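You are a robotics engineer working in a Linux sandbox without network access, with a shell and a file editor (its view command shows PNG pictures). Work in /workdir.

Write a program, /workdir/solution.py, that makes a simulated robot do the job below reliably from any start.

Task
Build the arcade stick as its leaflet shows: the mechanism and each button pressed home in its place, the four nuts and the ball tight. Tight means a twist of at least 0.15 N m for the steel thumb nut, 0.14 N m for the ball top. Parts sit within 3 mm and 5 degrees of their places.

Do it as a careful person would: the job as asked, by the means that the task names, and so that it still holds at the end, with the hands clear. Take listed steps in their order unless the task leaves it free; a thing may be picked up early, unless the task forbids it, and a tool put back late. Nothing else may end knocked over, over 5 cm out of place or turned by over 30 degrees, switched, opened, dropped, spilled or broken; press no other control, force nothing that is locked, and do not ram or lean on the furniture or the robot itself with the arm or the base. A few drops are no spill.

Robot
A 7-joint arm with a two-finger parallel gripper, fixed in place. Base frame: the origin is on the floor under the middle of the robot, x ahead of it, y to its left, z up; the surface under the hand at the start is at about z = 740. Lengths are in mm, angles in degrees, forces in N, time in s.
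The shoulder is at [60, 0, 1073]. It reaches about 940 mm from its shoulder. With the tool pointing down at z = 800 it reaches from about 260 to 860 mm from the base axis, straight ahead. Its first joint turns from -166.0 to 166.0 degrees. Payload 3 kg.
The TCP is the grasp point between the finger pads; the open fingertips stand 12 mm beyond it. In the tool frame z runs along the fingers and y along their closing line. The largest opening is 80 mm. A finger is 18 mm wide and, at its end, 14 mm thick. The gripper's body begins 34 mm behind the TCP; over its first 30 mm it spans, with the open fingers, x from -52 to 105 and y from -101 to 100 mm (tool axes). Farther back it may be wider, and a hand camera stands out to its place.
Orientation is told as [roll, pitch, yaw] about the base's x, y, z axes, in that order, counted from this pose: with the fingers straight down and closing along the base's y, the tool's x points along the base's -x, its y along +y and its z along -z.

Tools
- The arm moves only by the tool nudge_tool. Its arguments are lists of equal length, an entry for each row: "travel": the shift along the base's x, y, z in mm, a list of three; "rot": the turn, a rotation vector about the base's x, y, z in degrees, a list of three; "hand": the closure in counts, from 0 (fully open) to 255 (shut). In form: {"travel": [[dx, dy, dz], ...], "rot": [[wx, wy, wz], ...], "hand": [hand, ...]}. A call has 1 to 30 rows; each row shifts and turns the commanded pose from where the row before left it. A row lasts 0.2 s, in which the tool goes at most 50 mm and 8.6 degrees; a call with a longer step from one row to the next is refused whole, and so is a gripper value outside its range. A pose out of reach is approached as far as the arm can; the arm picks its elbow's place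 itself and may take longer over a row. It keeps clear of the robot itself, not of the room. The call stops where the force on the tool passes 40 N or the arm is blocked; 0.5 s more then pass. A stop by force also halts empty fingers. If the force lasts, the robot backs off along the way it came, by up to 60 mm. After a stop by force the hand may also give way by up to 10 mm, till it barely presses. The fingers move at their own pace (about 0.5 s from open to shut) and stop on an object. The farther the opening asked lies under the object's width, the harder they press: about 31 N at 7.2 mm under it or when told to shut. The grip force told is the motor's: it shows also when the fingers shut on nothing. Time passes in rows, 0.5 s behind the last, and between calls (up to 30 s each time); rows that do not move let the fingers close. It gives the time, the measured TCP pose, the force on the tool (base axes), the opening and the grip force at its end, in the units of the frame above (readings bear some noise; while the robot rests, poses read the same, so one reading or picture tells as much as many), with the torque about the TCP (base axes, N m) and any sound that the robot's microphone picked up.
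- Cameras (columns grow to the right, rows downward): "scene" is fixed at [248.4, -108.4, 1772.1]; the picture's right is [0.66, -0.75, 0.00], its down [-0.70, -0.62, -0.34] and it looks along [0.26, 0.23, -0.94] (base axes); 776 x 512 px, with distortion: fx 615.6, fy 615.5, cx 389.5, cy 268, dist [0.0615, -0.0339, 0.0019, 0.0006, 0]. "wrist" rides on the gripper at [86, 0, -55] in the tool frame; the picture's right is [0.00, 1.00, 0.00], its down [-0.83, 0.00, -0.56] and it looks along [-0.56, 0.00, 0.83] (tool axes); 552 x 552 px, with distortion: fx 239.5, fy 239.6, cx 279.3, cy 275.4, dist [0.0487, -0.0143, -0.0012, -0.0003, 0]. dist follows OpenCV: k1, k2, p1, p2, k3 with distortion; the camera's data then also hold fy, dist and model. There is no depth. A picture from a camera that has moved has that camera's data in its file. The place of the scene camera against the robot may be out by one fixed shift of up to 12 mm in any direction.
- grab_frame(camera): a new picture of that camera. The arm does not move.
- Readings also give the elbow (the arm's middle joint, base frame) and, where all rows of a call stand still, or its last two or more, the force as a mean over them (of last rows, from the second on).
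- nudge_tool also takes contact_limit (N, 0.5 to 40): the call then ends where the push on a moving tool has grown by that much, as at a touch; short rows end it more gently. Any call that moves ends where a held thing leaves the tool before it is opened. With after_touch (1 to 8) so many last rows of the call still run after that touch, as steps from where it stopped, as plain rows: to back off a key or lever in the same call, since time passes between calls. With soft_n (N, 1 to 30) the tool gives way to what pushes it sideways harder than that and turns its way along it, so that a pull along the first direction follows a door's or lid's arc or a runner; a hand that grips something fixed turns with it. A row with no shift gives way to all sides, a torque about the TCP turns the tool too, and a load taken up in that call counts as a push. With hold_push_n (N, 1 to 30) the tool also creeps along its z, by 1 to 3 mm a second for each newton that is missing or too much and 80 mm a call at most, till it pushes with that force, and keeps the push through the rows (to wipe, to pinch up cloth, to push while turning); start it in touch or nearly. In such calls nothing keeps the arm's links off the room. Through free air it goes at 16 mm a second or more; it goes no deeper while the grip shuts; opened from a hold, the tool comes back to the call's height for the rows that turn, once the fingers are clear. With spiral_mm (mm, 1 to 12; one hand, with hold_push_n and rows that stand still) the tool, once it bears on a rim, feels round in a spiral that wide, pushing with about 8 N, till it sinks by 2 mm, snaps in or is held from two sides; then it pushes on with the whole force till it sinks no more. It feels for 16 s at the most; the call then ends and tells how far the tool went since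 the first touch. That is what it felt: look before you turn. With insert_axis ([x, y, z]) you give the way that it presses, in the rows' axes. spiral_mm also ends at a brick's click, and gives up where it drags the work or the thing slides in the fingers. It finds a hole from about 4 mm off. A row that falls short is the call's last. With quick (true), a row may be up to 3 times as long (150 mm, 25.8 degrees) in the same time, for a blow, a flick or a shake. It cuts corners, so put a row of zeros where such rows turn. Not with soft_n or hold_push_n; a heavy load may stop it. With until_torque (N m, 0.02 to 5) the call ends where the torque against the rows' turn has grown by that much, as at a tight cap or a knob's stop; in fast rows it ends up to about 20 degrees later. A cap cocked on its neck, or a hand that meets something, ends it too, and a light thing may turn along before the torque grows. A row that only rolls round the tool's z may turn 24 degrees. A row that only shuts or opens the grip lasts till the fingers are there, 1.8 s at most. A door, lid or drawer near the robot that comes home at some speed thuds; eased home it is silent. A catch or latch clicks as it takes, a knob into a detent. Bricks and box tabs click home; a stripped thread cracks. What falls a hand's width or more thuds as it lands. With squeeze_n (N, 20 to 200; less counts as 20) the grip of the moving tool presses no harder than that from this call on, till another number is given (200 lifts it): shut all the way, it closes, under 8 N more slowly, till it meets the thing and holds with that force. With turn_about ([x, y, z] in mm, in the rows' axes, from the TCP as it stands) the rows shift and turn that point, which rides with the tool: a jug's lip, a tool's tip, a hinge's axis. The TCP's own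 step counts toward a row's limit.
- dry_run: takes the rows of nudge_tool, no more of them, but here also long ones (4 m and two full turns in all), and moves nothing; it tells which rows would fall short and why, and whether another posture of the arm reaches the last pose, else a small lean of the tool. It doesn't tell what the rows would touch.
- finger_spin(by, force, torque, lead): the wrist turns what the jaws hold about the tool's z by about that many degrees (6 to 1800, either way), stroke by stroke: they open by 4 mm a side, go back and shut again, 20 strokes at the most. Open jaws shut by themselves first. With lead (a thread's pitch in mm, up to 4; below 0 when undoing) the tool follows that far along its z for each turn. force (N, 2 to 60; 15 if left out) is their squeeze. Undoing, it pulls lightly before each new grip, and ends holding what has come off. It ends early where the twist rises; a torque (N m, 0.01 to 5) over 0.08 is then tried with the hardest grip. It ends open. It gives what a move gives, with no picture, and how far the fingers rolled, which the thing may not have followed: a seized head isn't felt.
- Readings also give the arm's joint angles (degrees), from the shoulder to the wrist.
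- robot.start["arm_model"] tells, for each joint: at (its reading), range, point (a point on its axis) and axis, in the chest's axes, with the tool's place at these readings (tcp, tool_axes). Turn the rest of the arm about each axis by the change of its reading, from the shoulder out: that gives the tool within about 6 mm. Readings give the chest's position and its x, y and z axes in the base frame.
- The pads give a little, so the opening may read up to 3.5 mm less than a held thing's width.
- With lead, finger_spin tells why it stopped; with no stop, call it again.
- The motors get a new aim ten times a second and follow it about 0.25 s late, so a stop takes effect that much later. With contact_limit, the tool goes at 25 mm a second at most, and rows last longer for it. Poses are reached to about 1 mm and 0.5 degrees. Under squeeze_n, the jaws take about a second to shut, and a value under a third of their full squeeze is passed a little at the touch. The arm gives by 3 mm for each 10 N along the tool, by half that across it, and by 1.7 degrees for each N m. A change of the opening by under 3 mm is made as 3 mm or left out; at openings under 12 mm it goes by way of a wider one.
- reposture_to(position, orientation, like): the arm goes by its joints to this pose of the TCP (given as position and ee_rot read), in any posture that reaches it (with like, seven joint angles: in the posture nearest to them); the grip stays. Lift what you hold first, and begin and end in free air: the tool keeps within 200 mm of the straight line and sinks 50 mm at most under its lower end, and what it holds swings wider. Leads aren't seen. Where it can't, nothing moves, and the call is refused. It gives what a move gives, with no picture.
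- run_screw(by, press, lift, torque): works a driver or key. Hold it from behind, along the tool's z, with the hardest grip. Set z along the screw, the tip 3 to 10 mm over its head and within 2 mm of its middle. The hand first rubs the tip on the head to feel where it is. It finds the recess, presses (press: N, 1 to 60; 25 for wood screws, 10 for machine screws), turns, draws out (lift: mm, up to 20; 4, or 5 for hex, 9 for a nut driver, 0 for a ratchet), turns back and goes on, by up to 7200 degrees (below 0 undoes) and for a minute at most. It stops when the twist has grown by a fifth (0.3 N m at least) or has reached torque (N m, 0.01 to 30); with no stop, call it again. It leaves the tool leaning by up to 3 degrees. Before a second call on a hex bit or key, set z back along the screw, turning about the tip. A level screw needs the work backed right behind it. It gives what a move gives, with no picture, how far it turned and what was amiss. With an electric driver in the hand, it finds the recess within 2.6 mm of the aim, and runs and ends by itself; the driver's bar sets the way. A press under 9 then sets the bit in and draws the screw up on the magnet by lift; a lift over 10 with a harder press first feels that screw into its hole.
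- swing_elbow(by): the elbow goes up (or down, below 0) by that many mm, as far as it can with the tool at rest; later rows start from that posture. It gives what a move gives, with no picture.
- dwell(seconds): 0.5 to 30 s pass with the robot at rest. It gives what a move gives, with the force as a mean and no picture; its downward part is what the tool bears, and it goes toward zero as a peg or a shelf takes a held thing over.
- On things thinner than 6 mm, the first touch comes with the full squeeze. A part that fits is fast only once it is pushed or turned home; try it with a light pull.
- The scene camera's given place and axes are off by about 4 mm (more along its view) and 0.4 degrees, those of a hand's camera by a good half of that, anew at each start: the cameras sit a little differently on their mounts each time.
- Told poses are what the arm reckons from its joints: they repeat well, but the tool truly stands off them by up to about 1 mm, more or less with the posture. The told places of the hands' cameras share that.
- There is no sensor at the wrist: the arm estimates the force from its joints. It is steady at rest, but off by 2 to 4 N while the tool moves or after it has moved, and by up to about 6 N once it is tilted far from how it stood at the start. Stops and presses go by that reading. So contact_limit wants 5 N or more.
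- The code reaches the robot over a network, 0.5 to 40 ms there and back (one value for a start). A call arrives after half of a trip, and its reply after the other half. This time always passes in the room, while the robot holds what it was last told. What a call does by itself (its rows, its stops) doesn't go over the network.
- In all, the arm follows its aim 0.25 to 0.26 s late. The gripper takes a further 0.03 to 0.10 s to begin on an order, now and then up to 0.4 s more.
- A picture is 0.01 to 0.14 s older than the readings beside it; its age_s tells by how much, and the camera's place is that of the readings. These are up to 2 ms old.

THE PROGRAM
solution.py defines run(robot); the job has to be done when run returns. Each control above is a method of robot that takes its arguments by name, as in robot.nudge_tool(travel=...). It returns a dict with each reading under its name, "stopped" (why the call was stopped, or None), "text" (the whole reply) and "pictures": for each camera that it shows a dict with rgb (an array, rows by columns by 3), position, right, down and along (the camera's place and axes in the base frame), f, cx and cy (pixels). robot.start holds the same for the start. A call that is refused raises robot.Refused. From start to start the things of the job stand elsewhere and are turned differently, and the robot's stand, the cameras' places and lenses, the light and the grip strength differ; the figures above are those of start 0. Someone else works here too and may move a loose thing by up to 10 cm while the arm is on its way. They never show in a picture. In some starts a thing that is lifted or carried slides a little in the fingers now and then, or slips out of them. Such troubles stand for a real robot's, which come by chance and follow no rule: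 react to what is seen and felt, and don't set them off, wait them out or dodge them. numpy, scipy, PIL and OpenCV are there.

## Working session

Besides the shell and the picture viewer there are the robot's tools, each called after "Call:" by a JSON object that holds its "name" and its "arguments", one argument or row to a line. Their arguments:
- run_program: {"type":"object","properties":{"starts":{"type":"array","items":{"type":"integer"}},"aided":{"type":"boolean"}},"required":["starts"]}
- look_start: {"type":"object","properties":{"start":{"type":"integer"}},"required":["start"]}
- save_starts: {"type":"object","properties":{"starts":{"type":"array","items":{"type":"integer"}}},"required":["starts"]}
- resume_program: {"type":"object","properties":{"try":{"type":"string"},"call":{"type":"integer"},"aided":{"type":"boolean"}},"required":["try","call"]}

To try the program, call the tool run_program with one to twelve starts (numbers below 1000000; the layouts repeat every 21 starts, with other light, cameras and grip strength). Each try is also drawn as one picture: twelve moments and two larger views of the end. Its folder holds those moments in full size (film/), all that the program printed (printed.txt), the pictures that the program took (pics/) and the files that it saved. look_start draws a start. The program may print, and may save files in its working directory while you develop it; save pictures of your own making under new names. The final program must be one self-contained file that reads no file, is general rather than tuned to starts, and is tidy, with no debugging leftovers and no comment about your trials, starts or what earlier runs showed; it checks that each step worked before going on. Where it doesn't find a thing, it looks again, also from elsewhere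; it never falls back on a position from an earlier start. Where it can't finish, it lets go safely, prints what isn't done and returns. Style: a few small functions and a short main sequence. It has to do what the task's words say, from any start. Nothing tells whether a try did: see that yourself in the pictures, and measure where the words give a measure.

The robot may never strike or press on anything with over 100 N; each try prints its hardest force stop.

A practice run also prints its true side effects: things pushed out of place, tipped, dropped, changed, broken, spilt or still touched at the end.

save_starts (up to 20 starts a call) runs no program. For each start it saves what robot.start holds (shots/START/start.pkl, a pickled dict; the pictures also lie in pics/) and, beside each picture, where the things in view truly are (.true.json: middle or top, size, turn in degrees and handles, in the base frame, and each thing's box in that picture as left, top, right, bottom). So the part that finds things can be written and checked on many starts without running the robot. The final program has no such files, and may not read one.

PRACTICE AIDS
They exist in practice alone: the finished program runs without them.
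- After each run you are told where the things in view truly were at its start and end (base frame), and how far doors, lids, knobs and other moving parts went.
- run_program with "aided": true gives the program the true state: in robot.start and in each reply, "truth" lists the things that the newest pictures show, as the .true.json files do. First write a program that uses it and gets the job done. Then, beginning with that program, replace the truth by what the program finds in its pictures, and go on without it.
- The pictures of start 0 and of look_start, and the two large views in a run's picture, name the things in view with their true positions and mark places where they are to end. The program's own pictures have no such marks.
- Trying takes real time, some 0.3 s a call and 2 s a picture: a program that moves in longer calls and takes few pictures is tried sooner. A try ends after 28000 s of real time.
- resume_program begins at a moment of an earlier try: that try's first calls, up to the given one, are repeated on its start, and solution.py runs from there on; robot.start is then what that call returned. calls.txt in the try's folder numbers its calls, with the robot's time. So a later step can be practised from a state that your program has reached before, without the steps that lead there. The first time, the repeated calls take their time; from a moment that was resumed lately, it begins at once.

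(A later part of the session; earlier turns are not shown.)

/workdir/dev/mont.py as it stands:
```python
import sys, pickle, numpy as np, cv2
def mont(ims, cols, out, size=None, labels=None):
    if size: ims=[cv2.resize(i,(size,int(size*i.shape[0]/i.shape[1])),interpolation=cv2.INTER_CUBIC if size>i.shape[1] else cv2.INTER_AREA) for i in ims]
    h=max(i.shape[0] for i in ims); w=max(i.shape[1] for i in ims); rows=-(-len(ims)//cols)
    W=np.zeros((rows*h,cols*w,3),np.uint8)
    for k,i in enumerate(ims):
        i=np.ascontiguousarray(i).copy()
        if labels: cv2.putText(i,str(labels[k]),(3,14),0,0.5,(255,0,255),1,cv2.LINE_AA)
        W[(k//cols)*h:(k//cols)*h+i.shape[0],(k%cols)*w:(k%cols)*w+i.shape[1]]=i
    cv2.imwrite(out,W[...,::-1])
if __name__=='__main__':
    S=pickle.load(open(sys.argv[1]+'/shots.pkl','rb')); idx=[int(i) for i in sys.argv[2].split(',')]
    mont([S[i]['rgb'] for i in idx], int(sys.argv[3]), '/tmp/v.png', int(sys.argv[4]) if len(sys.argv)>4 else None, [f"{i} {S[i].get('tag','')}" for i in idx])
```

```bash
cd /workdir; awk '/^step 17/{p=1} p' runs/044_start9/log.txt | grep -vE "examine|votes|poised|stray" | cut -c1-190; echo; awk '/^step 17/{p=1} p' runs/043_start13/log.txt | grep -vE "examine|votes|poised|stray" | cut -c1-190
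```

```text
step 17 ball top call 576 t 1287.1 wall 06:23:58 cpu 858
  follow 0.88 [-0.1 -1.1  0.4] 0.0
  take ball top [ 329.2 -155.9   10.7] T0.0 az0 yaw0.0 (array([ 329.2, -155.9,   29.2,    0. ,    0. ,  105. ]), 47, -106)
   ~ nudge_tool ['heard: thud']
   FORCED DROP row 7 of 16
  TROUBLE a move was stopped: the held thing left the tool (forced) [129.6 -80.5 132.7   0.    0.1 127.4]  0.0
stock 12 missing []
  follow 0.9 [0.3 0.1 0.6] 0.0
  take ball top [ 233.9 -119.    10.7] T0.0 az0 yaw0.0 (array([ 233.9, -119. ,   29.2,    0. ,    0. ,  165. ]), 47, -106)
   held 0.94  0.94 [-0.  -0.1 -1.4] [-0.  -0.4 -0.1] w 32.5 true [ 0.8  0.7 -0.7] T0/0
   ~ nudge_tool ['heard: pop']
   lowered 3.9 [0.1 0.2] [-1.4, 0.4, 1.9] False
   ~ nudge_tool ['heard: snap']
   ~ finger_spin ['heard: pop']
   spin [-68.8  -3.8 117.5] heard: pop | fingers rolled: 350.0 | strokes: 3 | stopped: it has come off its thread and is still held 19.8
   ~ nudge_tool ['heard: snap']
   wring 0.41 0.38 = 0.03 [-70.1  -4.1 115.2]
   ~ finger_spin ['heard: pop']
   spin [-69.3  -4.3 117.1] heard: pop | fingers rolled: 570.0 | strokes: 5 | stopped: it has come off its thread and is still held 17.2
   ~ nudge_tool ['heard: snap']
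   wring 0.12 0.09 = 0.03 [-70.   -3.7 115.2]
   ~ finger_spin ['heard: pop']
   spin [-69.6  -4.2 117.6] heard: pop | fingers rolled: 436.0 | strokes: 5 | stopped: it has come off its thread and is still held 17.3
   wring 0.45 0.13 = 0.32 [-69.8  -4.6 115.1]
  TROUBLE the mechanism came out of its clips [-69.4  -4.7 136.   -0.1  -0.2 285.8]  33.2
   set down 0 [-180.  -130.    29.2    0.     0.    45. ]
   held 0.87  0.95 [-0.8  0.3 -1.9] [  0.1 -11.7   0. ] w 33.2 true [ 0.4 -0.9 -0.9] T0/0
   touch -1.1
   ~ nudge_tool ['heard: snap']
   push [-70.2  -3.6 115.8] [-1.3, 2.0, 21.9] heard: snap
  follow 0.89 [ 0.  -0.2  0.4] 0.0
  take ball top [-180.2 -128.9   10.7] T0.0 az0 yaw0.0 (array([-180.2, -128.9,   29.2,    0. ,    0. ,  180. ]), 47, -106)
   held 0.94  0.95 [-0.7 -0.2 -1.1] [ 0.   0.  -0.1] w 32.5 true [ 0.5 -0.  -0.4] T0/0
   ~ nudge_tool ['heard: pop']
   lowered 4.0 [ 0.3 -0.1] [-2.4, 1.6, 0.5] False
  TROUBLE the mechanism came out of its clips [-69.6  -3.9 136.   -0.1  -0.1 286. ]  33.2
   set down 0 [-180.  -130.    29.2    0.     0.    45. ]
   held 0.85  0.96 [-1.1  0.3 -2.5] [-0.  -5.9  0.1] w 33.2 true [ 0.   0.1 -1.7] T0/0
   touch -1.4
   ~ nudge_tool ['heard: snap']
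   push [-69.9  -3.7 115.8] [-1.6, 1.9, 21.6] heard: snap
  follow 0.88 [0.  0.2 0.7] 0.0
  take ball top [-180.2 -129.1   10.7] T0.0 az0 yaw0.0 (array([-180.2, -129.1,   29.2,    0. ,    0. ,  180. ]), 47, -106)
   held 0.92  0.94 [ 0.1 -0.4 -1.8] [ 0.1  0.3 -0.1] w 32.5 true [ 0.7  0.4 -0.9] T1/1
   lowered 4.8 [ 0.4 -0.2] [-0.8, 4.0, 1.0] False
   ~ finger_spin ['heard: pop']
   spin [-69.4  -3.8 116.7] heard: pop | fingers rolled: 350.0 | strokes: 4 | stopped: it has come off its thread and is still held 21.0
   wring 0.2 0.2 = 0.0 [-69.7  -4.  114.9]
   spin [-70.1  -5.  116.7] fingers rolled: 1050.0 | strokes: 7 0.0
   wring 0.55 0.3 = 0.25 [-69.3  -3.7 115.4]
   spin [-70.7  -3.9 118. ] fingers rolled: 1.0 | strokes: 2 | stopped: the twist at the wrist rose to the torque asked for 0.1
   wring 0.5 0.13 = 0.37 [-69.8  -3.9 115.1]
  TROUBLE the mechanism came out of its clips [-69.9  -4.  135.2   0.    0.2 286.1]  33.2
   set down 0 [-180.  -130.    29.2    0.     0.    45. ]
   held 0.50 SLID 0.95 [-1.5  0.1 -2.7] [ 0.1  0.1 -0.3] w 33.2 true [-0.3 -0.2 -1.7] T1/0
   set down 0 [-178.5 -129.9   26.5    0.    -0.1  180. ]
   held 0.92  0.93 [-0.  -0.4  0.4] [-0.  -0.3 -0.1] w 33.2 true [2.1 0.4 0.5] T0/0
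   touch 0.9
   ~ nudge_tool ['heard: snap']
   push [-70.2  -3.4 116.1] [-0.6, 1.3, 22.1] heard: snap
  follow 0.87 [-0.3  0.3  0.3] 0.0
  take ball top [-178.  -128.4   10.7] T0.0 az0 yaw0.0 (array([-178. , -128.4,   29.2,    0. ,    0. ,  180. ]), 47, -106)
   held 0.94  0.95 [-0.3  0.  -1.2] [0.  7.  0.1] w 33.2 true [ 0.4 -0.1 -0.3] T1/0
   ~ nudge_tool ['heard: pop']
   lowered 4.1 [-0.1  0.2] [-1.4, 0.3, -0.1] False
  TROUBLE the mechanism came out of its clips [-70.4  -4.3 136.2   0.1   0.2 286. ]  32.9
   set down 0 [-180.  -130.    29.2    0.     0.    45. ]
   held 0.84  0.95 [-0.8  0.2 -1.1] [-0.   1.4 -0.1] w 32.5 true [ 0.4 -0.5 -0.2] T2/0
   touch -0.1
   ~ nudge_tool ['heard: snap']
   push [-70.2  -3.8 115.7] [-2.0, -1.2, 22.1] heard: snap
  follow 0.84 [-0.2  0.7  0.7] 0.0
  take ball top [-180.5 -130.4   10.7] T0.0 az0 yaw0.0 (array([-180.5, -130.4,   29.2,    0. ,    0. ,  180. ]), 47, -106)
   held 0.95  0.95 [-0.5 -0.1 -1.4] [ 0.1  6.7 -0. ] w 33.2 true [ 0.2 -0.3 -1. ] T1/0
   lowered 5.5 [-0.2 -0.1] [-0.6, 0.2, 4.0] False
   ~ nudge_tool ['heard: pop']
   push [-71.9  -3.4 120.3] [-0.6, 1.8, 5.1] the tool went since the first touch: [-0.7, 1.5, 0.2] | heard: pop
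   lowered 5.4 [-1.7  0.8] [-1.2, -0.5, 10.2] False
  TROUBLE the mechanism came out of its clips [-70.1  -4.3 156.9   0.    0.3 286. ]  42.5
  at seat 0.91 [0.  0.7 6.9] 0.2 0.0
  TROUBLE the mechanism came out of its clips [-69.7  -3.2 135.4   0.    0.  285.9]  32.9
FAILED step 17 the ball top could not be built in
   set down 0 [-180.  -130.    29.2    0.     0.    45. ]
   held 0.52 SLID 0.95 [-1.   0.3 -3.6] [ -0.  -17.7   0.2] w 32.5 true [-0.1  0.  -3.2] T0/0
   set down 0 [-178.9 -129.7   25.9    0.    17.7  180. ]
   held 0.94  0.94 [-0.5 -0.8 -0.6] [ 0.   0.7 -0. ] w 32.5 true [ 0.8 -0.5 -0.2] T17/0
   touch 0.9
DONE 1191 2646.7 pop

step 17 ball top call 1126 t 2235.1 wall 04:26:33 cpu 1092
  take ball top [ 377.9 -166.7   10.7] T0.0 az0 yaw0.0 (array([ 377.9, -166.7,   29.2,    0. ,    0. ,  105. ]), 47, -106)
   held 0.94  0.93 [-1.   0.9 -0.4] [ 0.1  0.  -0.2] w 33.2 true [-0.4  0.4  0. ] T0/0
   lowered 6.5 [-0.4  0.1] [-1.4, -1.9, 7.4] False
   ~ nudge_tool ['heard: pop']
   push [-69.8  -4.6 120. ] [-0.7, 0.1, 7.3] the tool went since the first touch: [0.2, -1.7, -1.3] | heard: pop
   lowered 5.2 [1.1 0.5] [-3.3, 0.7, 11.7] False
   ~ nudge_tool ['heard: snap']
   ~ finger_spin ['heard: pop']
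   spin [-68.3  -5.6 117.2] heard: pop | fingers rolled: 190.0 | strokes: 2 | stopped: it has come off its thread and is still held 17.5
   wring 0.02 0.0 = 0.02 [-70.6  -5.4 115. ]
   spin [-68.8  -5.6 115.3] fingers rolled: 930.0 | strokes: 6 0.1
   wring 0.09 0.07 = 0.02 [-70.3  -5.3 115. ]
   spin [-70.   -5.1 118.3] fingers rolled: 240.0 | strokes: 4 | stopped: the twist at the wrist rose to the torque asked for 0.0
   wring 0.73 0.2 = 0.53 [-70.6  -4.8 115.4]
  TROUBLE the mechanism came out of its clips [-70.7  -4.3 136.2   0.    0.1 291.8]  33.0
   set down 0 [-160.  -140.    29.2    0.     0.    45. ]
   held 0.87  0.96 [-1.6  0.2 -1.5] [ -0.  -11.7  -0. ] w 33.0 true [-1.3 -0.1 -0.8] T1/0
   touch -1.0
   ~ nudge_tool ['heard: snap']
   push [-70.   -3.7 116.1] [-1.5, -0.3, 22.4] heard: snap
  take ball top [-159.9 -139.7   10.7] T0.0 az0 yaw0.0 (array([-159.9, -139.7,   29.2,    0. ,    0. , -165. ]), 47, -106)
   held 0.94  0.93 [-0.5  0.4 -0.9] [-0.  -0.1  0.1] w 33.0 true [ 0.1 -0.2 -0.2] T0/0
   lowered 4.7 [0.4 0.2] [0.4, -3.6, 3.4] False
   ~ finger_spin ['heard: pop']
   spin [-69.1  -4.6 116. ] heard: pop | fingers rolled: 720.0 | strokes: 6 | stopped: it has come off its thread and is still held 18.4
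   ~ nudge_tool ['heard: snap']
   wring 0.14 0.22 = -0.08 [-70.3  -5.  115.5]
   ~ finger_spin ['heard: pop']
   spin [-69.5  -5.6 116.2] heard: pop | fingers rolled: 340.0 | strokes: 4 | stopped: it has come off its thread and is still held 17.8
   wring 0.13 0.09 = 0.04 [-70.7  -4.7 114.7]
   spin [-70.   -6.6 118.5] fingers rolled: 293.0 | strokes: 4 | stopped: the twist at the wrist rose to the torque asked for 0.1
   wring 0.45 0.25 = 0.2 [-70.3  -5.2 115.1]
  TROUBLE the mechanism came out of its clips [-70.8  -5.2 136.   -0.2  -0.2 292.1]  33.2
   set down 0 [-160.  -140.    29.2    0.     0.    45. ]
   held 0.92  0.95 [-1.   0.1 -1. ] [-0.1 -0.1 -0. ] w 33.2 true [-0.3  0.2 -0.7] T1/0
   touch -0.5
   ~ nudge_tool ['heard: snap']
   push [-69.6  -3.4 116.2] [-1.5, -2.0, 22.2] heard: snap
  take ball top [-160.1 -140.5   10.7] T0.0 az0 yaw0.0 (array([-160.1, -140.5,   29.2,    0. ,    0. , -165. ]), 47, -106)
   held 0.95  0.93 [-0.5  0.6 -0.7] [-0.  -0.4 -0.1] w 33.2 true [ 0.  -0.2  0. ] T1/0
   ~ nudge_tool ['heard: pop']
   lowered 4.0 [ 0.4 -0.2] [-0.9, -1.5, 4.5] False
  TROUBLE the mechanism came out of its clips [-71.2  -5.5 136.3   0.1  -0.1 292. ]  33.4
   set down 0 [-160.  -140.    29.2    0.     0.    45. ]
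   held 0.87  0.95 [-0.9  0.2 -2. ] [ 0.1 -6.7  0. ] w 33.4 true [-0.1 -0.6 -1.8] T0/0
   touch -1.1
   ~ nudge_tool ['heard: snap']
   push [-69.2  -3.6 116.3] [1.3, -1.9, 21.2] heard: snap
  take ball top [-160.5 -139.9   10.7] T0.0 az0 yaw0.0 (array([-160.5, -139.9,   29.2,    0. ,    0. , -165. ]), 47, -106)
   held 0.95  0.94 [ 0.1  0.2 -0.3] [-0.1 -0.2 -0.1] w 33.4 true [ 1.2  0.  -0.4] T0/0
   ~ nudge_tool ['heard: pop']
   lowered 4.4 [-0.3  0.1] [-1.4, -1.0, 1.9] False
  TROUBLE the mechanism came out of its clips [-70.2  -5.2 136.2   0.    0.2 291.9]  33.2
   set down 0 [-160.  -140.    29.2    0.     0.    45. ]
   held 0.94  0.96 [-1.6  0.2 -0.5] [-0.  6.  0.] w 33.2 true [-0.1 -0.4  0.2] T0/0
   touch 0.1
   ~ nudge_tool ['heard: snap']
   push [-69.1  -4.1 116.3] [-0.6, -2.7, 21.6] heard: snap
  take ball top [-160.9 -139.9   10.7] T0.0 az0 yaw0.0 (array([-160.9, -139.9,   29.2,    0. ,    0. , -165. ]), 47, -106)
   held 0.93  0.94 [-0.3  0.5 -0.9] [ 0.1  6.5 -0.2] w 33.2 true [0.5 0.4 0.1] T0/0
   lowered 4.1 [ 0.3 -0.2] [-1.3, -1.7, 3.3] False
   ~ finger_spin ['heard: pop']
   spin [-70.   -6.3 117.6] heard: pop | fingers rolled: 360.0 | strokes: 3 | stopped: it has come off its thread and is still held 18.4
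   wring 0.31 0.3 = 0.01 [-70.8  -5.6 115.5]
   spin [-69.8  -6.3 114.4] fingers rolled: 930.0 | strokes: 6 0.0
   wring 0.23 0.16 = 0.07 [-69.9  -5.2 114.6]
   spin [-70.1  -5.1 117.7] fingers rolled: 85.0 | strokes: 3 | stopped: the twist at the wrist rose to the torque asked for 0.0
   wring 0.69 0.3 = 0.39 [-70.6  -4.8 115.3]
  TROUBLE the mechanism came out of its clips [-70.7  -5.2 136.2   0.1   0.1 291.7]  33.2
   set down 0 [-160.  -140.    29.2    0.     0.    45. ]
   held 0.90  0.95 [-0.3  0.4 -1.8] [ 0.  -0.9 -0.1] w 33.2 true [ 1.2 -0.2 -1.7] T0/0
   touch -1.1
   ~ nudge_tool ['heard: snap']
   push [-70.3  -2.4 116.6] [0.5, -1.1, 0.5] heard: snap | stopped in row 4: the force on the tool passed its limit at 40 N (the 
  take ball top [-160.9 -139.9   10.7] T0.0 az0 yaw0.0 (array([-160.9, -139.9,   29.2,    0. ,    0. , -165. ]), 47, -106)
   held 0.93  0.95 [-0.6  0.7 -0.7] [-0.   0.1  0.1] w 33.0 true [-0.   0.1 -0.7] T0/0
   lowered 4.4 [ 0.  -0.3] [-0.6, -1.4, 3.0] False
   ~ finger_spin ['heard: pop']
   spin [-69.1  -6.  117. ] heard: pop | fingers rolled: 190.0 | strokes: 2 | stopped: it has come off its thread and is still held 17.6
   wring 0.19 0.18 = 0.01 [-69.8  -5.  114.8]
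   spin [-70.   -5.5 115.3] fingers rolled: 930.0 | strokes: 6 0.1
   wring 0.05 0.02 = 0.03 [-70.5  -6.2 114.2]
   spin [-70.   -5.5 117.2] fingers rolled: 265.0 | strokes: 4 | stopped: the twist at the wrist rose to the torque asked for 0.1
   wring 0.58 0.08 = 0.5 [-70.4  -5.1 115.2]
  TROUBLE the mechanism came out of its clips [-70.7  -5.3 136.5  -0.2   0.2 291.8]  33.0
   set down 0 [-160.  -140.    29.2    0.     0.    45. ]
   held 0.95  0.96 [-0.5  0.3  0.2] [-0.  -0.1 -0. ] w 33.0 true [0.6 0.1 0.2] T0/0
   touch 0.5
   ~ nudge_tool ['heard: snap']
   push [-69.5  -4.4 116.2] [-0.4, -3.1, 22.7] heard: snap
  take ball top [-161.5 -140.3   10.7] T0.0 az0 yaw0.0 (array([-161.5, -140.3,   29.2,    0. ,    0. , -165. ]), 47, -106)
   held 0.93  0.93 [-0.   0.5 -0.7] [ 0.1  7.3 -0.1] w 33.0 true [0.8 0.5 0.2] T0/0
   ~ nudge_tool ['heard: pop']
   lowered 4.4 [0.  0.2] [0.4, 0.3, 2.9] False
  TROUBLE the mechanism came out of its clips [-70.7  -5.4 156.9  -0.1   0.1 291.8]  42.7
FAILED step 17 the ball top could not be built in
DONE 1856 3959.0 pop
```

```bash
cd /workdir; cat dev/see.py dev/state.py dev/truth.py; ls /tmp/*.py | tr '\n' ' '; for r in 037 038 039; do echo == $r; cat runs/${r}_start23/log.txt | cut -c1-200 | head -50; done
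```

```text
"""offline helpers on top of the built sources"""
import glob,pickle,sys,time
sys.path.insert(0,'/workdir/dev')
for _f in sorted(glob.glob('/workdir/dev/src/*.py')): exec(compile(open(_f).read(),_f,'exec'))
from mont import mont
import truth as TR
np.set_printoptions(precision=2,suppress=True,linewidth=170)
def load(run): return pickle.load(open(glob.glob(f'/workdir/runs/{run}*/shots.pkl')[0],'rb'))
KIT0=Place([585,170,740],turn([0,0,-90]))
def kitframe(i):
    o,R,yaw=TR.kit(i); return Place([o[0],o[1],740],R)
NOM=Place([86,0,-55],np.array([[0,1,0],[-.8266,0,-.5628],[-.5628,0,.8266]]).T)
def view(pic,frame=KIT0,mount=np.zeros(6)):
    if 'pose' in pic:
        tool=frame.inverse()@Place(pic['origin'],turn(pic['angle']*UP))@tool_place(pic['pose'])
    else:
        tool=View(pic,frame).camera@NOM.inverse()
    v=View(pic,frame,mount,(tool,pic.get('width',80))); v.tool=tool; v.rgb=pic['rgb']; return v
def draw(shape,v,place,z=4,pad=12,size=None,faces=False):
    e=shape.edges_from(v.eye(place),400); uv=v.project(place.at(e[:,:3])); ok=v.free[v.cells(uv)]>0
    g=uv[(uv>0).all(1)&(uv<v.size).all(1)]
    if not len(g): return v.rgb[::2,::2].copy()
    c=(g.min(0)+g.max(0))/2; h=(g.max(0)-g.min(0)).max()/2+pad
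    if size: z=size/(2*h)
    M=np.array([[z,0,z*(h-c[0])],[0,z,z*(h-c[1])]]); im=cv2.warpAffine(v.rgb,M,(int(2*h*z+.5),)*2,flags=cv2.INTER_CUBIC)
    for p,o in zip(uv,ok): cv2.circle(im,tuple(np.round(((p-c+h)*z)*16).astype(int)),16,(255,0,255) if o else (0,255,255),-1,cv2.LINE_AA,4)
    return im
def show(p): return f'{p.point} tilt {p.tilt:.1f} az {bearing(p.axes[:,2]):.0f} yaw {p.yaw:.2f}'
def shots(run):
    out=[]
    with open(glob.glob(f'/workdir/runs/{run}/shots.pkl')[0],'rb') as f:
        while f.peek():
            s=pickle.load(f); s['rgb']=cv2.imdecode(s['rgb'],1); out.append(s)
    return out
def frame_of(s): return Place(s['origin'],turn(s['angle']*UP))
def vw(s,frame=None,mount=None): return view(s,frame or frame_of(s),s['mount'] if mount is None else mount)
class Fake:
    def __init__(s,i): s.start=pickle.load(open(f'/workdir/shots/{i}/start.pkl','rb'))
def bench_at(i):
    b=Bench(Fake(i)); k=kitframe(i); b.arm.origin,b.arm.angle=k.point,k.yaw; return b
"""bench_of(run, index): the bench as it was at a shot (exec after see.py, data.py)"""
def bench_of(run, index=-1, S=None):
    S = S or shots(run); s = S[index]; i = int(run.split('start')[1]) % 21
    b = Bench(Fake(i)); b.arm.origin, b.arm.angle = s['origin'], s['angle']; b.mount = s['mount']
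    k = int(s['tag']) if s['tag'].isdigit() else 0
    b.built = [Thing(st.part, st.seat) for st in STEPS[:k]]; b.wanted = [st.part for st in STEPS[k:]]
    b.loose = [Thing(P[n], Place(p, a)) for n, p, a in s['loose']]
    b.held = s['held'] and Thing(P[s['held'][0]], Place(*s['held'][1:]))
    return b
def log(*a): print(*a)
import json,pickle,numpy as np,sys
sys.path.insert(0,'/workdir/dev')
from geo import rot
def things(i):
    th={}
    for c in ('scene','wrist'):
        for t in json.load(open(f'/workdir/shots/{i}/pics/000_{c}.true.json'))['things']: th[(t['name'],tuple(t['centre']))]=t
    return list(th.values())
def kit(i):
    T=things(i%21); f=lambda n:[t for t in T if n in t['name']][0]; yaw=f('washer')['yaw']; R=rot([0,0,yaw])
    o=np.mean([np.array(f(n)['centre'])-R@k for n,k in (('washer',(270,-115,0)),('panel',(-298,32,0)),('board',(-335,-140,0)))],0); o[2]=0
    return o,R,yaw
/tmp/a.py /tmp/am1.py /tmp/am14.py /tmp/am23.py /tmp/am30.py /tmp/b.py /tmp/ballset.py /tmp/c.py /tmp/e.py /tmp/e1.py /tmp/e10.py /tmp/e11.py /tmp/e12.py /tmp/e2.py /tmp/e3.py /tmp/e4.py /tmp/e5.py /tmp/e6.py /tmp/e7.py /tmp/e8.py /tmp/e9.py /tmp/edit1.py /tmp/edit2.py /tmp/edit3.py /tmp/edit4.py /tmp/g.py /tmp/h.py /tmp/h2.py /tmp/h3.py /tmp/h4.py /tmp/k.py /tmp/k2.py /tmp/mc.py /tmp/p.py /tmp/s.py /tmp/t.py /tmp/t2.py /tmp/tab.py == 037
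== 038
   set down 0 [ -80.  -150.    29.2    0.     0.    90. ]
== 039
   set down 0 [ -80.  -150.    29.2    0.     0.    90. ]
   set down 0 [ -80.4 -151.4   25.5    0.    -0.8   90. ]
   touch 3.1
   push [-70.9  -3.1 115.4] [-8.3, -4.7, 21.2] heard: snap
   push [-70.1  -2.8 115.4] [-7.7, -4.9, 20.9] heard: snap
   push [-70.6  -3.4 115.3] [-8.2, -3.8, 21.8] heard: snapcat: runs/037_start23/log.txt: No such file or directory
```

```bash
cd /workdir; for r in 028_start14 029_start14 030_start14 037_start23 038_start23 039_start23; do echo == $r; cat runs/$r/printed.txt | cut -c1-170 | head -48; done
```

```text
== 028_start14
start 2431.7 [-70.1  -5.2 133.1   0.    0.6 149.7] F [-0.2  2.3  0.4] M [-0.2, 0.0, -0.04] w 32.8 taken
low 2434.4 [-70.5  -4.6 119.8   0.    0.5 149.7] F [-0.4  2.3  3.6] M [-0.35, 0.03, 0.05] w 32.8 
spin 2500.9 [-68.9  -5.3 114.5   0.6   0.5 -11.1] F [-2.4  2.5 -1.1] M [-0.3, -0.02, 0.06] w 51.0 fingers rolled: 1060.0 | strokes: 7
 open 2502.2 [-69.   -5.3 114.5   0.6   0.5 -11.1] F [-2.5  2.6 -1.1] M [-0.3, -0.03, 0.06] w 47.0 
spin 2548.6 [-69.7  -5.1 116.3  -0.3  -0.1 157.3] F [-0.4  4.2 -1.6] M [-0.37, 0.19, -0.01] w 50.6 fingers rolled: 364.0 | strokes: 5 | stopped: the twist at the wrist ro
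 open 2549.8 [-69.7  -5.1 116.3  -0.3  -0.1 157.3] F [-0.3  4.2 -1.5] M [-0.38, 0.2, -0.03] w 46.6 
 pull0 2551.4 [-70.3  -4.6 115.    0.   -0.1 157.4] F [-2.9 -1.4  0.2] M [-0.35, -0.1, -0.02] w 32.3 
   up 0.0 [-2.9, 1.9, -0.2] 
   up 0.0 [-2.9, 2.6, -2.4] 
   up 0.1 [-2.7, 3.2, -4.5] 
   up 0.1 [-2.4, 4.0, -6.4] 
 pull back 2558.6 [-70.3  -4.6 115.1   0.   -0.1 157.5] F [-3.2 -2.   0. ] M [-0.37, -0.05, 0.04] w 32.3 
 open 2559.7 [-69.5  -3.7 115.5   0.   -0.1 157.5] F [-1.9  2.4 -1.1] M [-0.42, -0.02, -0.03] w 47.5 
hard 2570.6 [-70.2  -4.6 115.3   0.1  -0.1 146.5] F [-1.6  0.9 -0.6] M [-0.23, -0.1, -0.02] w 32.3 fingers rolled: 1.0 | strokes: 2 | stopped: it has come off its thread 
t: 2570.6
position: [346.6, 616.1, 855.3]
ee_rot: [0.1, -0.1, 101.2]
contact_force: [-0.5, 1.8, -0.6]
moment: [-0.23, -0.1, -0.02]
width: 32.3
finger_force: 30.9
joint angles: [45.9, 40.4, 22.1, 95.9, -19.1, 47.5, -25.0]
elbow: [220.8, 209.9, 1264.1]
chest position: [-0.1, 0.0, 1073.0]
chest axes: [[1.0, 0.0, 0.0], [0.0, 1.0, 0.0], [0.0, 0.0, 1.0]]
fingers rolled: 1.0
strokes: 2
stopped: it has come off its thread and is still held
 open 2571.5 [-70.2  -4.6 115.4   0.1  -0.1 146.5] F [-1.5  1.2 -0.6] M [-0.25, -0.1, 0.0] w 47.5 
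hard 2582.7 [-69.3  -5.1 115.5   0.3  -0.1 146.3] F [-1.7  4.7 -0.2] M [-0.5, 0.13, 0.09] w 32.5 fingers rolled: 1.0 | strokes: 2 | stopped: it has come off its thread an
 open 2583.6 [-69.3  -5.1 115.5   0.3  -0.1 146.3] F [-1.6  4.7 -0.3] M [-0.5, 0.12, 0.1] w 47.5 
hard 2596.5 [-69.8  -4.5 115.    0.3   0.2 143.2] F [ 0.3  1.2 -1.1] M [-0.08, -0.01, 0.02] w 32.8 heard: pop | fingers rolled: 1.0 | strokes: 2 | stopped: it has come of
 open 2597.4 [-69.8  -4.4 115.    0.3   0.2 143.2] F [ 0.3  1.3 -1.2] M [-0.09, -0.01, 0.02] w 46.6 
 pull0 2600.2 [-70.2  -3.7 115.   -0.3  -0.3 143.2] F [-0.9  2.5 -1.8] M [-0.29, 0.04, 0.01] w 32.8 
   up 1.7 [1.0, 2.4, -3.6] 
   up 1.9 [0.9, 2.4, -3.6] 
   up 3.3 [1.0, 2.3, -3.3] 
   up 3.8 [1.0, 2.3, -3.3] 
 pull back 2608.9 [-70.   -3.8 116.1  -0.3  -0.4 143.2] F [-1.3  3.2  1.2] M [-0.2, 0.11, 0.09] w 32.8 
 open 2609.8 [-69.8  -3.9 114.8  -0.3   0.1 143.2] F [-1.9  3.2 -1.9] M [-0.43, 0.05, 0.09] w 46.6 
== 029_start14
spun [-69.7  -5.2 116.5 162.3] F [-0.4  3.3 -1.5] M 0.01 
grip0 [-69.6  -4.7 114.7 150.4] F [ 0.1  0.5 -0.3] M 0.1 
 turned [-69.5  -4.7 114.7 148.2] F [ 1.1  2.7 -1.3] M 0.12 stopped in row 3: the torque grew by the amount asked; the commanded p
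 open [-69.5  -4.7 114.7 148.2] F [ 1.7  3.2 -1.3] M 0.09 
grip1 [-70.2  -4.4 115.4 149.8] F [-0.8 -1.  -1. ] M 0.05 
 turned [-70.3  -3.9 115.3 137.9] F [-0.6  3.2  0.7] M 0.06 heard: pop | stopped in row 15: the torque grew by the amount asked; t
 open [-70.4  -3.8 115.3 137.9] F [-1.4  2.5  0.6] M 0.01 heard: snap
grip2 [-69.8  -4.4 114.9 150. ] F [-2.8 -2.6  0.3] M -0.08 
 turned [-69.9  -4.3 114.9 149.4] F [-1.6  1.5 -0.3] M -0.13 stopped in row 3: the torque grew by the amount asked; the commanded p
 open [-69.9  -4.3 114.9 149.9] F [ 0.2  1.1 -1.1] M -0.03 
grip3 [-69.2  -4.9 114.9 149.9] F [-1.9 -0.6 -1.2] M -0.05 
 turned [-69.   -5.1 114.9 149.3] F [-2.9  3.6 -0.3] M -0.09 stopped in row 3: the torque grew by the amount asked; the commanded p
 open [-68.9  -5.  114.9 149.3] F [-2.5  5.  -0.8] M 0.03 
pull 0.0
snap
== 030_start14
free [-69.4  -3.9 115.5 149.9] F [0.6 1.6 0.5] M 0.05 
148.3:0.02 146.3:0.07 144.3:0.04 142.3:0.05 140.3:0.05
grip20 [-70.4  -4.5 114.7 150.2] F [-1.7  0.6 -0.8] M -0.1 
18.1
148.2:0.12 146.5:0.19 144.3:0.22 142.4:0.25 140.6:0.21 138.6:0.27 136.8:0.41 134.7:0.39 132.6:0.35 130.5:0.35
 open [-69.1  -4.1 114.7 130. ] F [-1.1  2.3 -2.3] M 0.06 
[('control panel', -45.0), ('joystick mechanism', 135.0), ('ball top', 26.0)]
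grip200 [-70.   -4.4 115.4 150. ] F [-3.4  0.4 -0.3] M -0.06 
30.5
148.6:0.29 146.9:0.35 144.2:0.22heard: pop 143.3:0.63 141.0:0.65 139.4:0.72 137.5:0.69 135.4:0.67 133.1:0.73 131.2:0.64
 open [-70.1  -3.9 115.3 130.2] F [-1.   1.3 -0.8] M 0.07 heard: snap
[('control panel', -45.0), ('joystick mechanism', 134.0), ('ball top', 25.0)]
spin [-69.8  -4.6 115.3 145.3] F [-1.4  3.6 -0.1] M -0.01 fingers rolled: 1.0 | strokes: 2 | stopped: the twist at the wrist ros
snap
spin [-69.9  -4.3 115.3 142.2] F [0.2 4.7 0.1] M 0.05 fingers rolled: 1.0 | strokes: 2 | stopped: the twist at the wrist ros
snap
spin [-69.3  -4.9 115.  144.2] F [-0.   2.1 -1.3] M -0.11 fingers rolled: 2.0 | strokes: 2 | stopped: the twist at the wrist ros
snap
spin [-69.   -5.1 115.3 143.7] F [ 0.1  4.5 -0.9] M 0.0 fingers rolled: 2.0 | strokes: 2 | stopped: the twist at the wrist ros
snap
== 037_start23
start [-70.5  -3.7 143.4   0.3   0.1] F [ 0.9 -0.4  2.1] stopped in row 9: the force on the tool changed by
   truth [('shaf', [629.0, 290.0, 816.0], 0), ('joys', [629.0, 290.0, 802.0], 0), ('ball', [629.0, 290.0, 855.0], 0)]
round 0
 soft 22 [-71.   -3.9 142.    1.3  -0.4] F [ 2.7 -0.4 17.7] 
 soft 30 [-71.   -3.9 142.    1.3  -0.4] F [ 1.1 -1.8 30.1] 
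 straight 24 [-71.2  -3.4 142.    0.7  -0.1] F [ 1.8 -2.3 24.1] 
 straight 33 [-71.1  -3.4 142.    1.1  -0.1] F [ 0.4 -0.8 31.8] 
   truth [('shaf', [629.0, 290.0, 815.0], 0), ('joys', [629.0, 290.0, 801.0], 0), ('ball', [629.0, 290.0, 853.0], 0)]
 pull 3.5 [ 0.1 -2.3 -2.2] 
 straight 22 [-70.2  -3.7 114.6   0.7  -0.1] F [ 1.1  0.5 21.1] 
 straight 30 [-70.3  -3.7 114.5   1.1  -0.1] F [ 1.4 -0.2 30.1] 
 high [-68.9  -5.9 116.5   1.4  -0.1] F [-3.5  3.4 -3.3] 
 onto [-70.6  -3.3 143.1   0.   -0.1] F [-1.5 -1.2 -0.3] stopped in row 6: the force on the tool changed by
   truth [('shaf', [630.0, 290.0, 816.0], 0), ('joys', [629.0, 290.0, 802.0], 0), ('ball', [630.0, 290.0, 855.0], 0)]
round 1
 straight 24 [-71.3  -2.8 141.9   1.   -0. ] F [ 2.8 -6.1 23.1] 
 straight 33 [-71.1  -3.  141.9   1.6   0. ] F [-0.8 -1.3 33.7] 
   truth [('shaf', [630.0, 290.0, 815.0], 0), ('joys', [629.0, 290.0, 801.0], 0), ('ball', [629.0, 290.0, 853.0], 0)]
 pull 3.3 [ 0.4 -2.2 -0.5] 
 straight 22 [-70.   -3.3 114.2   0.2   0.1] F [ 1.1 -1.9 22.7] 
 straight 30 [-70.   -3.3 114.1   0.6   0.1] F [-1.2  1.2 30.2] 
 high [-68.4  -5.7 115.9   0.9   0.4] F [-3.5  2.6 -2.8] 
 onto [-70.3  -3.1 143.4  -0.1   0. ] F [ 1.4 -0.8  2.1] stopped in row 6: the force on the tool changed by
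   truth [('shaf', [630.0, 290.0, 816.0], 0), ('joys', [630.0, 290.0, 802.0], 0), ('ball', [630.0, 290.0, 855.0], 0)]
round 2
 soft 22 [-71.8  -2.  142.6   0.4  -0.4] F [ 1.  -2.9 22.8] 
 soft 30 [-70.7  -3.  141.8   0.7  -0.6] F [-0.4 -2.1 29.7] 
 straight 24 [-70.7  -3.3 141.8   0.9  -0.8] F [ 1.1  0.1 25.2] 
 straight 33 [-70.7  -3.3 141.8   1.1  -0.8] F [ 2.2 -0.9 34.2] 
   truth [('shaf', [629.0, 290.0, 815.0], 0), ('joys', [629.0, 290.0, 801.0], 0), ('ball', [629.0, 290.0, 853.0], 0)]
 pull 3.1 [ 1.1 -2.6 -1.3] 
 straight 22 [-70.1  -4.5 114.2   0.4  -0.4] F [ 0.2 -2.6 22.4] 
 straight 30 [-70.3  -4.3 114.    0.8  -0.2] F [-0.9 -1.  29.7] 
 high [-69.9  -7.8 116.1   1.2  -0.1] F [-1.9  2.6 -3.1] 
 onto [-70.1  -3.8 143.    0.   -0.2] F [ 0.1 -1.6  1. ] stopped in row 5: the force on the tool changed by
   truth [('shaf', [629.0, 290.0, 816.0], 0), ('joys', [630.0, 290.0, 802.0], 0), ('ball', [630.0, 290.0, 855.0], 0)]
round 3
 straight 24 [-70.4  -3.7 141.8   0.5  -0.2] F [ 3.3 -3.1 22.9] 
 straight 33 [-70.3  -3.8 141.7   0.9  -0.2] F [ 2.3 -2.  32.3] 
   truth [('shaf', [629.0, 290.0, 815.0], 0), ('joys', [629.0, 290.0, 801.0], 0), ('ball', [629.0, 290.0, 853.0], 0)]
 pull 2.7 [ 0.8 -0.7 -2.7] 
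 straight 22 [-69.3  -3.7 114.9   0.1   0.1] F [ 0.7 -3.  21.8] 
 straight 30 [-70.1  -3.4 114.    0.4   0.1] F [-0.8  0.1 30. ] 
 high [-69.5  -5.9 116.1   0.8   0.1] F [-3.7  3.6 -2.9] 
 onto [-70.4  -3.5 143.2  -0.2  -0.2] F [ 0.1 -2.8  2.1] stopped in row 6: the force on the tool changed by
   truth [('shaf', [629.0, 290.0, 816.0], 0), ('joys', [629.0, 290.0, 802.0], 0), ('ball', [629.0, 290.0, 855.0], 0)]
== 038_start23
undo [-70.2  -3.8 116.8 294. ] F [ 0.1 -0.8  0.1] 
   truth [('ball', [629.0, 290.0, 855.0], -27.0)]
undo [-70.1  -4.2 117.  293.6] F [-2.1 -0.3 -1.2] 
   truth [('ball', [629.0, 290.0, 856.0], -124.0)]
undo [-70.1  -4.  118.4 293.8] F [-1.8  0.7  0.4] 
   truth [('ball', [629.0, 290.0, 857.0], 140.0)]
undo [-70.   -3.7 119.  294.2] F [ 0.2 -1.  -1.6] 
   truth [('joys', [629.0, 290.0, 802.0], 90.0), ('ball', [629.0, 290.0, 857.0], 44.0)]
undo [-70.3  -3.7 120.3 293.9] F [-0.1  0.5 -0.9] 
   truth [('joys', [629.0, 290.0, 802.0], 90.0), ('ball', [629.0, 290.0, 858.0], -52.0)]
undo [-69.7  -4.6 120.3 293.7] F [-0.3 -1.5 -0.8] 
   truth [('joys', [629.0, 290.0, 802.0], 90.0), ('ball', [629.0, 290.0, 859.0], -147.0)]
lift [-70.   -4.3 137.1 293.5] F [-0.2  0.1 -0.9] 
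   truth [('joys', [629.0, 290.0, 802.0], 90.0), ('ball', [629.0, 290.0, 876.0], -147.0)]
Traceback (most recent call last):
  File "solution.py", line 1581, in run
    set_down(b)
    ~~~~~~~~^^^
  File "solution.py", line 1294, in set_down
    if not has_slid(bench):
           ~~~~~~~~^^^^^^^
  File "solution.py", line 1217, in has_slid
    note_held(bench, f'held {unmoved:.2f} {"SLID" * int(slid)}', match, place, seen)
    ~~~~~~~~~^^^^^^^^^^^^^^^^^^^^^^^^^^^^^^^^^^^^^^^^^^^^^^^^^^^^^^^^^^^^^^^^^^^^^^^
  File "solution.py", line 1555, in note_held
    t = min(bench.robot.truth, key=lambda t: np.linalg.norm(t['centre'] - want))
TypeError: 'function' object is not iterable
== 039_start23
lift [-70.   -4.  137.  294.1] F [-0.9  0.1 -1.8] 
   truth [('joys', [629.0, 290.0, 802.0], 90.0), ('ball', [629.0, 290.0, 876.0], -147.0)]
snap
   truth [('joys', [630.0, 290.0, 801.0], 90.0), ('ball', [482.0, 300.0, 767.0], 9.0)]
side [-69.5  -3.7 112.3 159.6] F [ 0.9 -3.   0.8] 
up [-69.3  -4.5 115.8 159.5] F [ 3.5 -0.9 -1.4] heard: pop
off [-69.9  -4.7 140.8 159.6] F [-0.3 -1.1  0.9] 
   truth [('joys', [629.0, 290.0, 802.0], 90.0), ('ball', [482.0, 300.0, 767.0], 9.0)]
snap
   truth [('joys', [630.0, 290.0, 801.0], 90.0), ('ball', [482.0, 300.0, 767.0], 9.0)]
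side [-70.   -3.  112.3 159.6] F [ 2.3 -5.1  1.2] 
up [-69.9  -4.  115.4 159.5] F [-1.4 -1.7 -0.7] 
off [-69.6  -3.9 141.4 159.5] F [-0.4 -0.9 -1.5] 
   truth [('joys', [629.0, 290.0, 802.0], 90.0), ('ball', [482.0, 300.0, 767.0], 9.0)]
snap
   truth [('joys', [629.0, 290.0, 801.0], 90.0), ('ball', [482.0, 300.0, 767.0], 9.0)]
```

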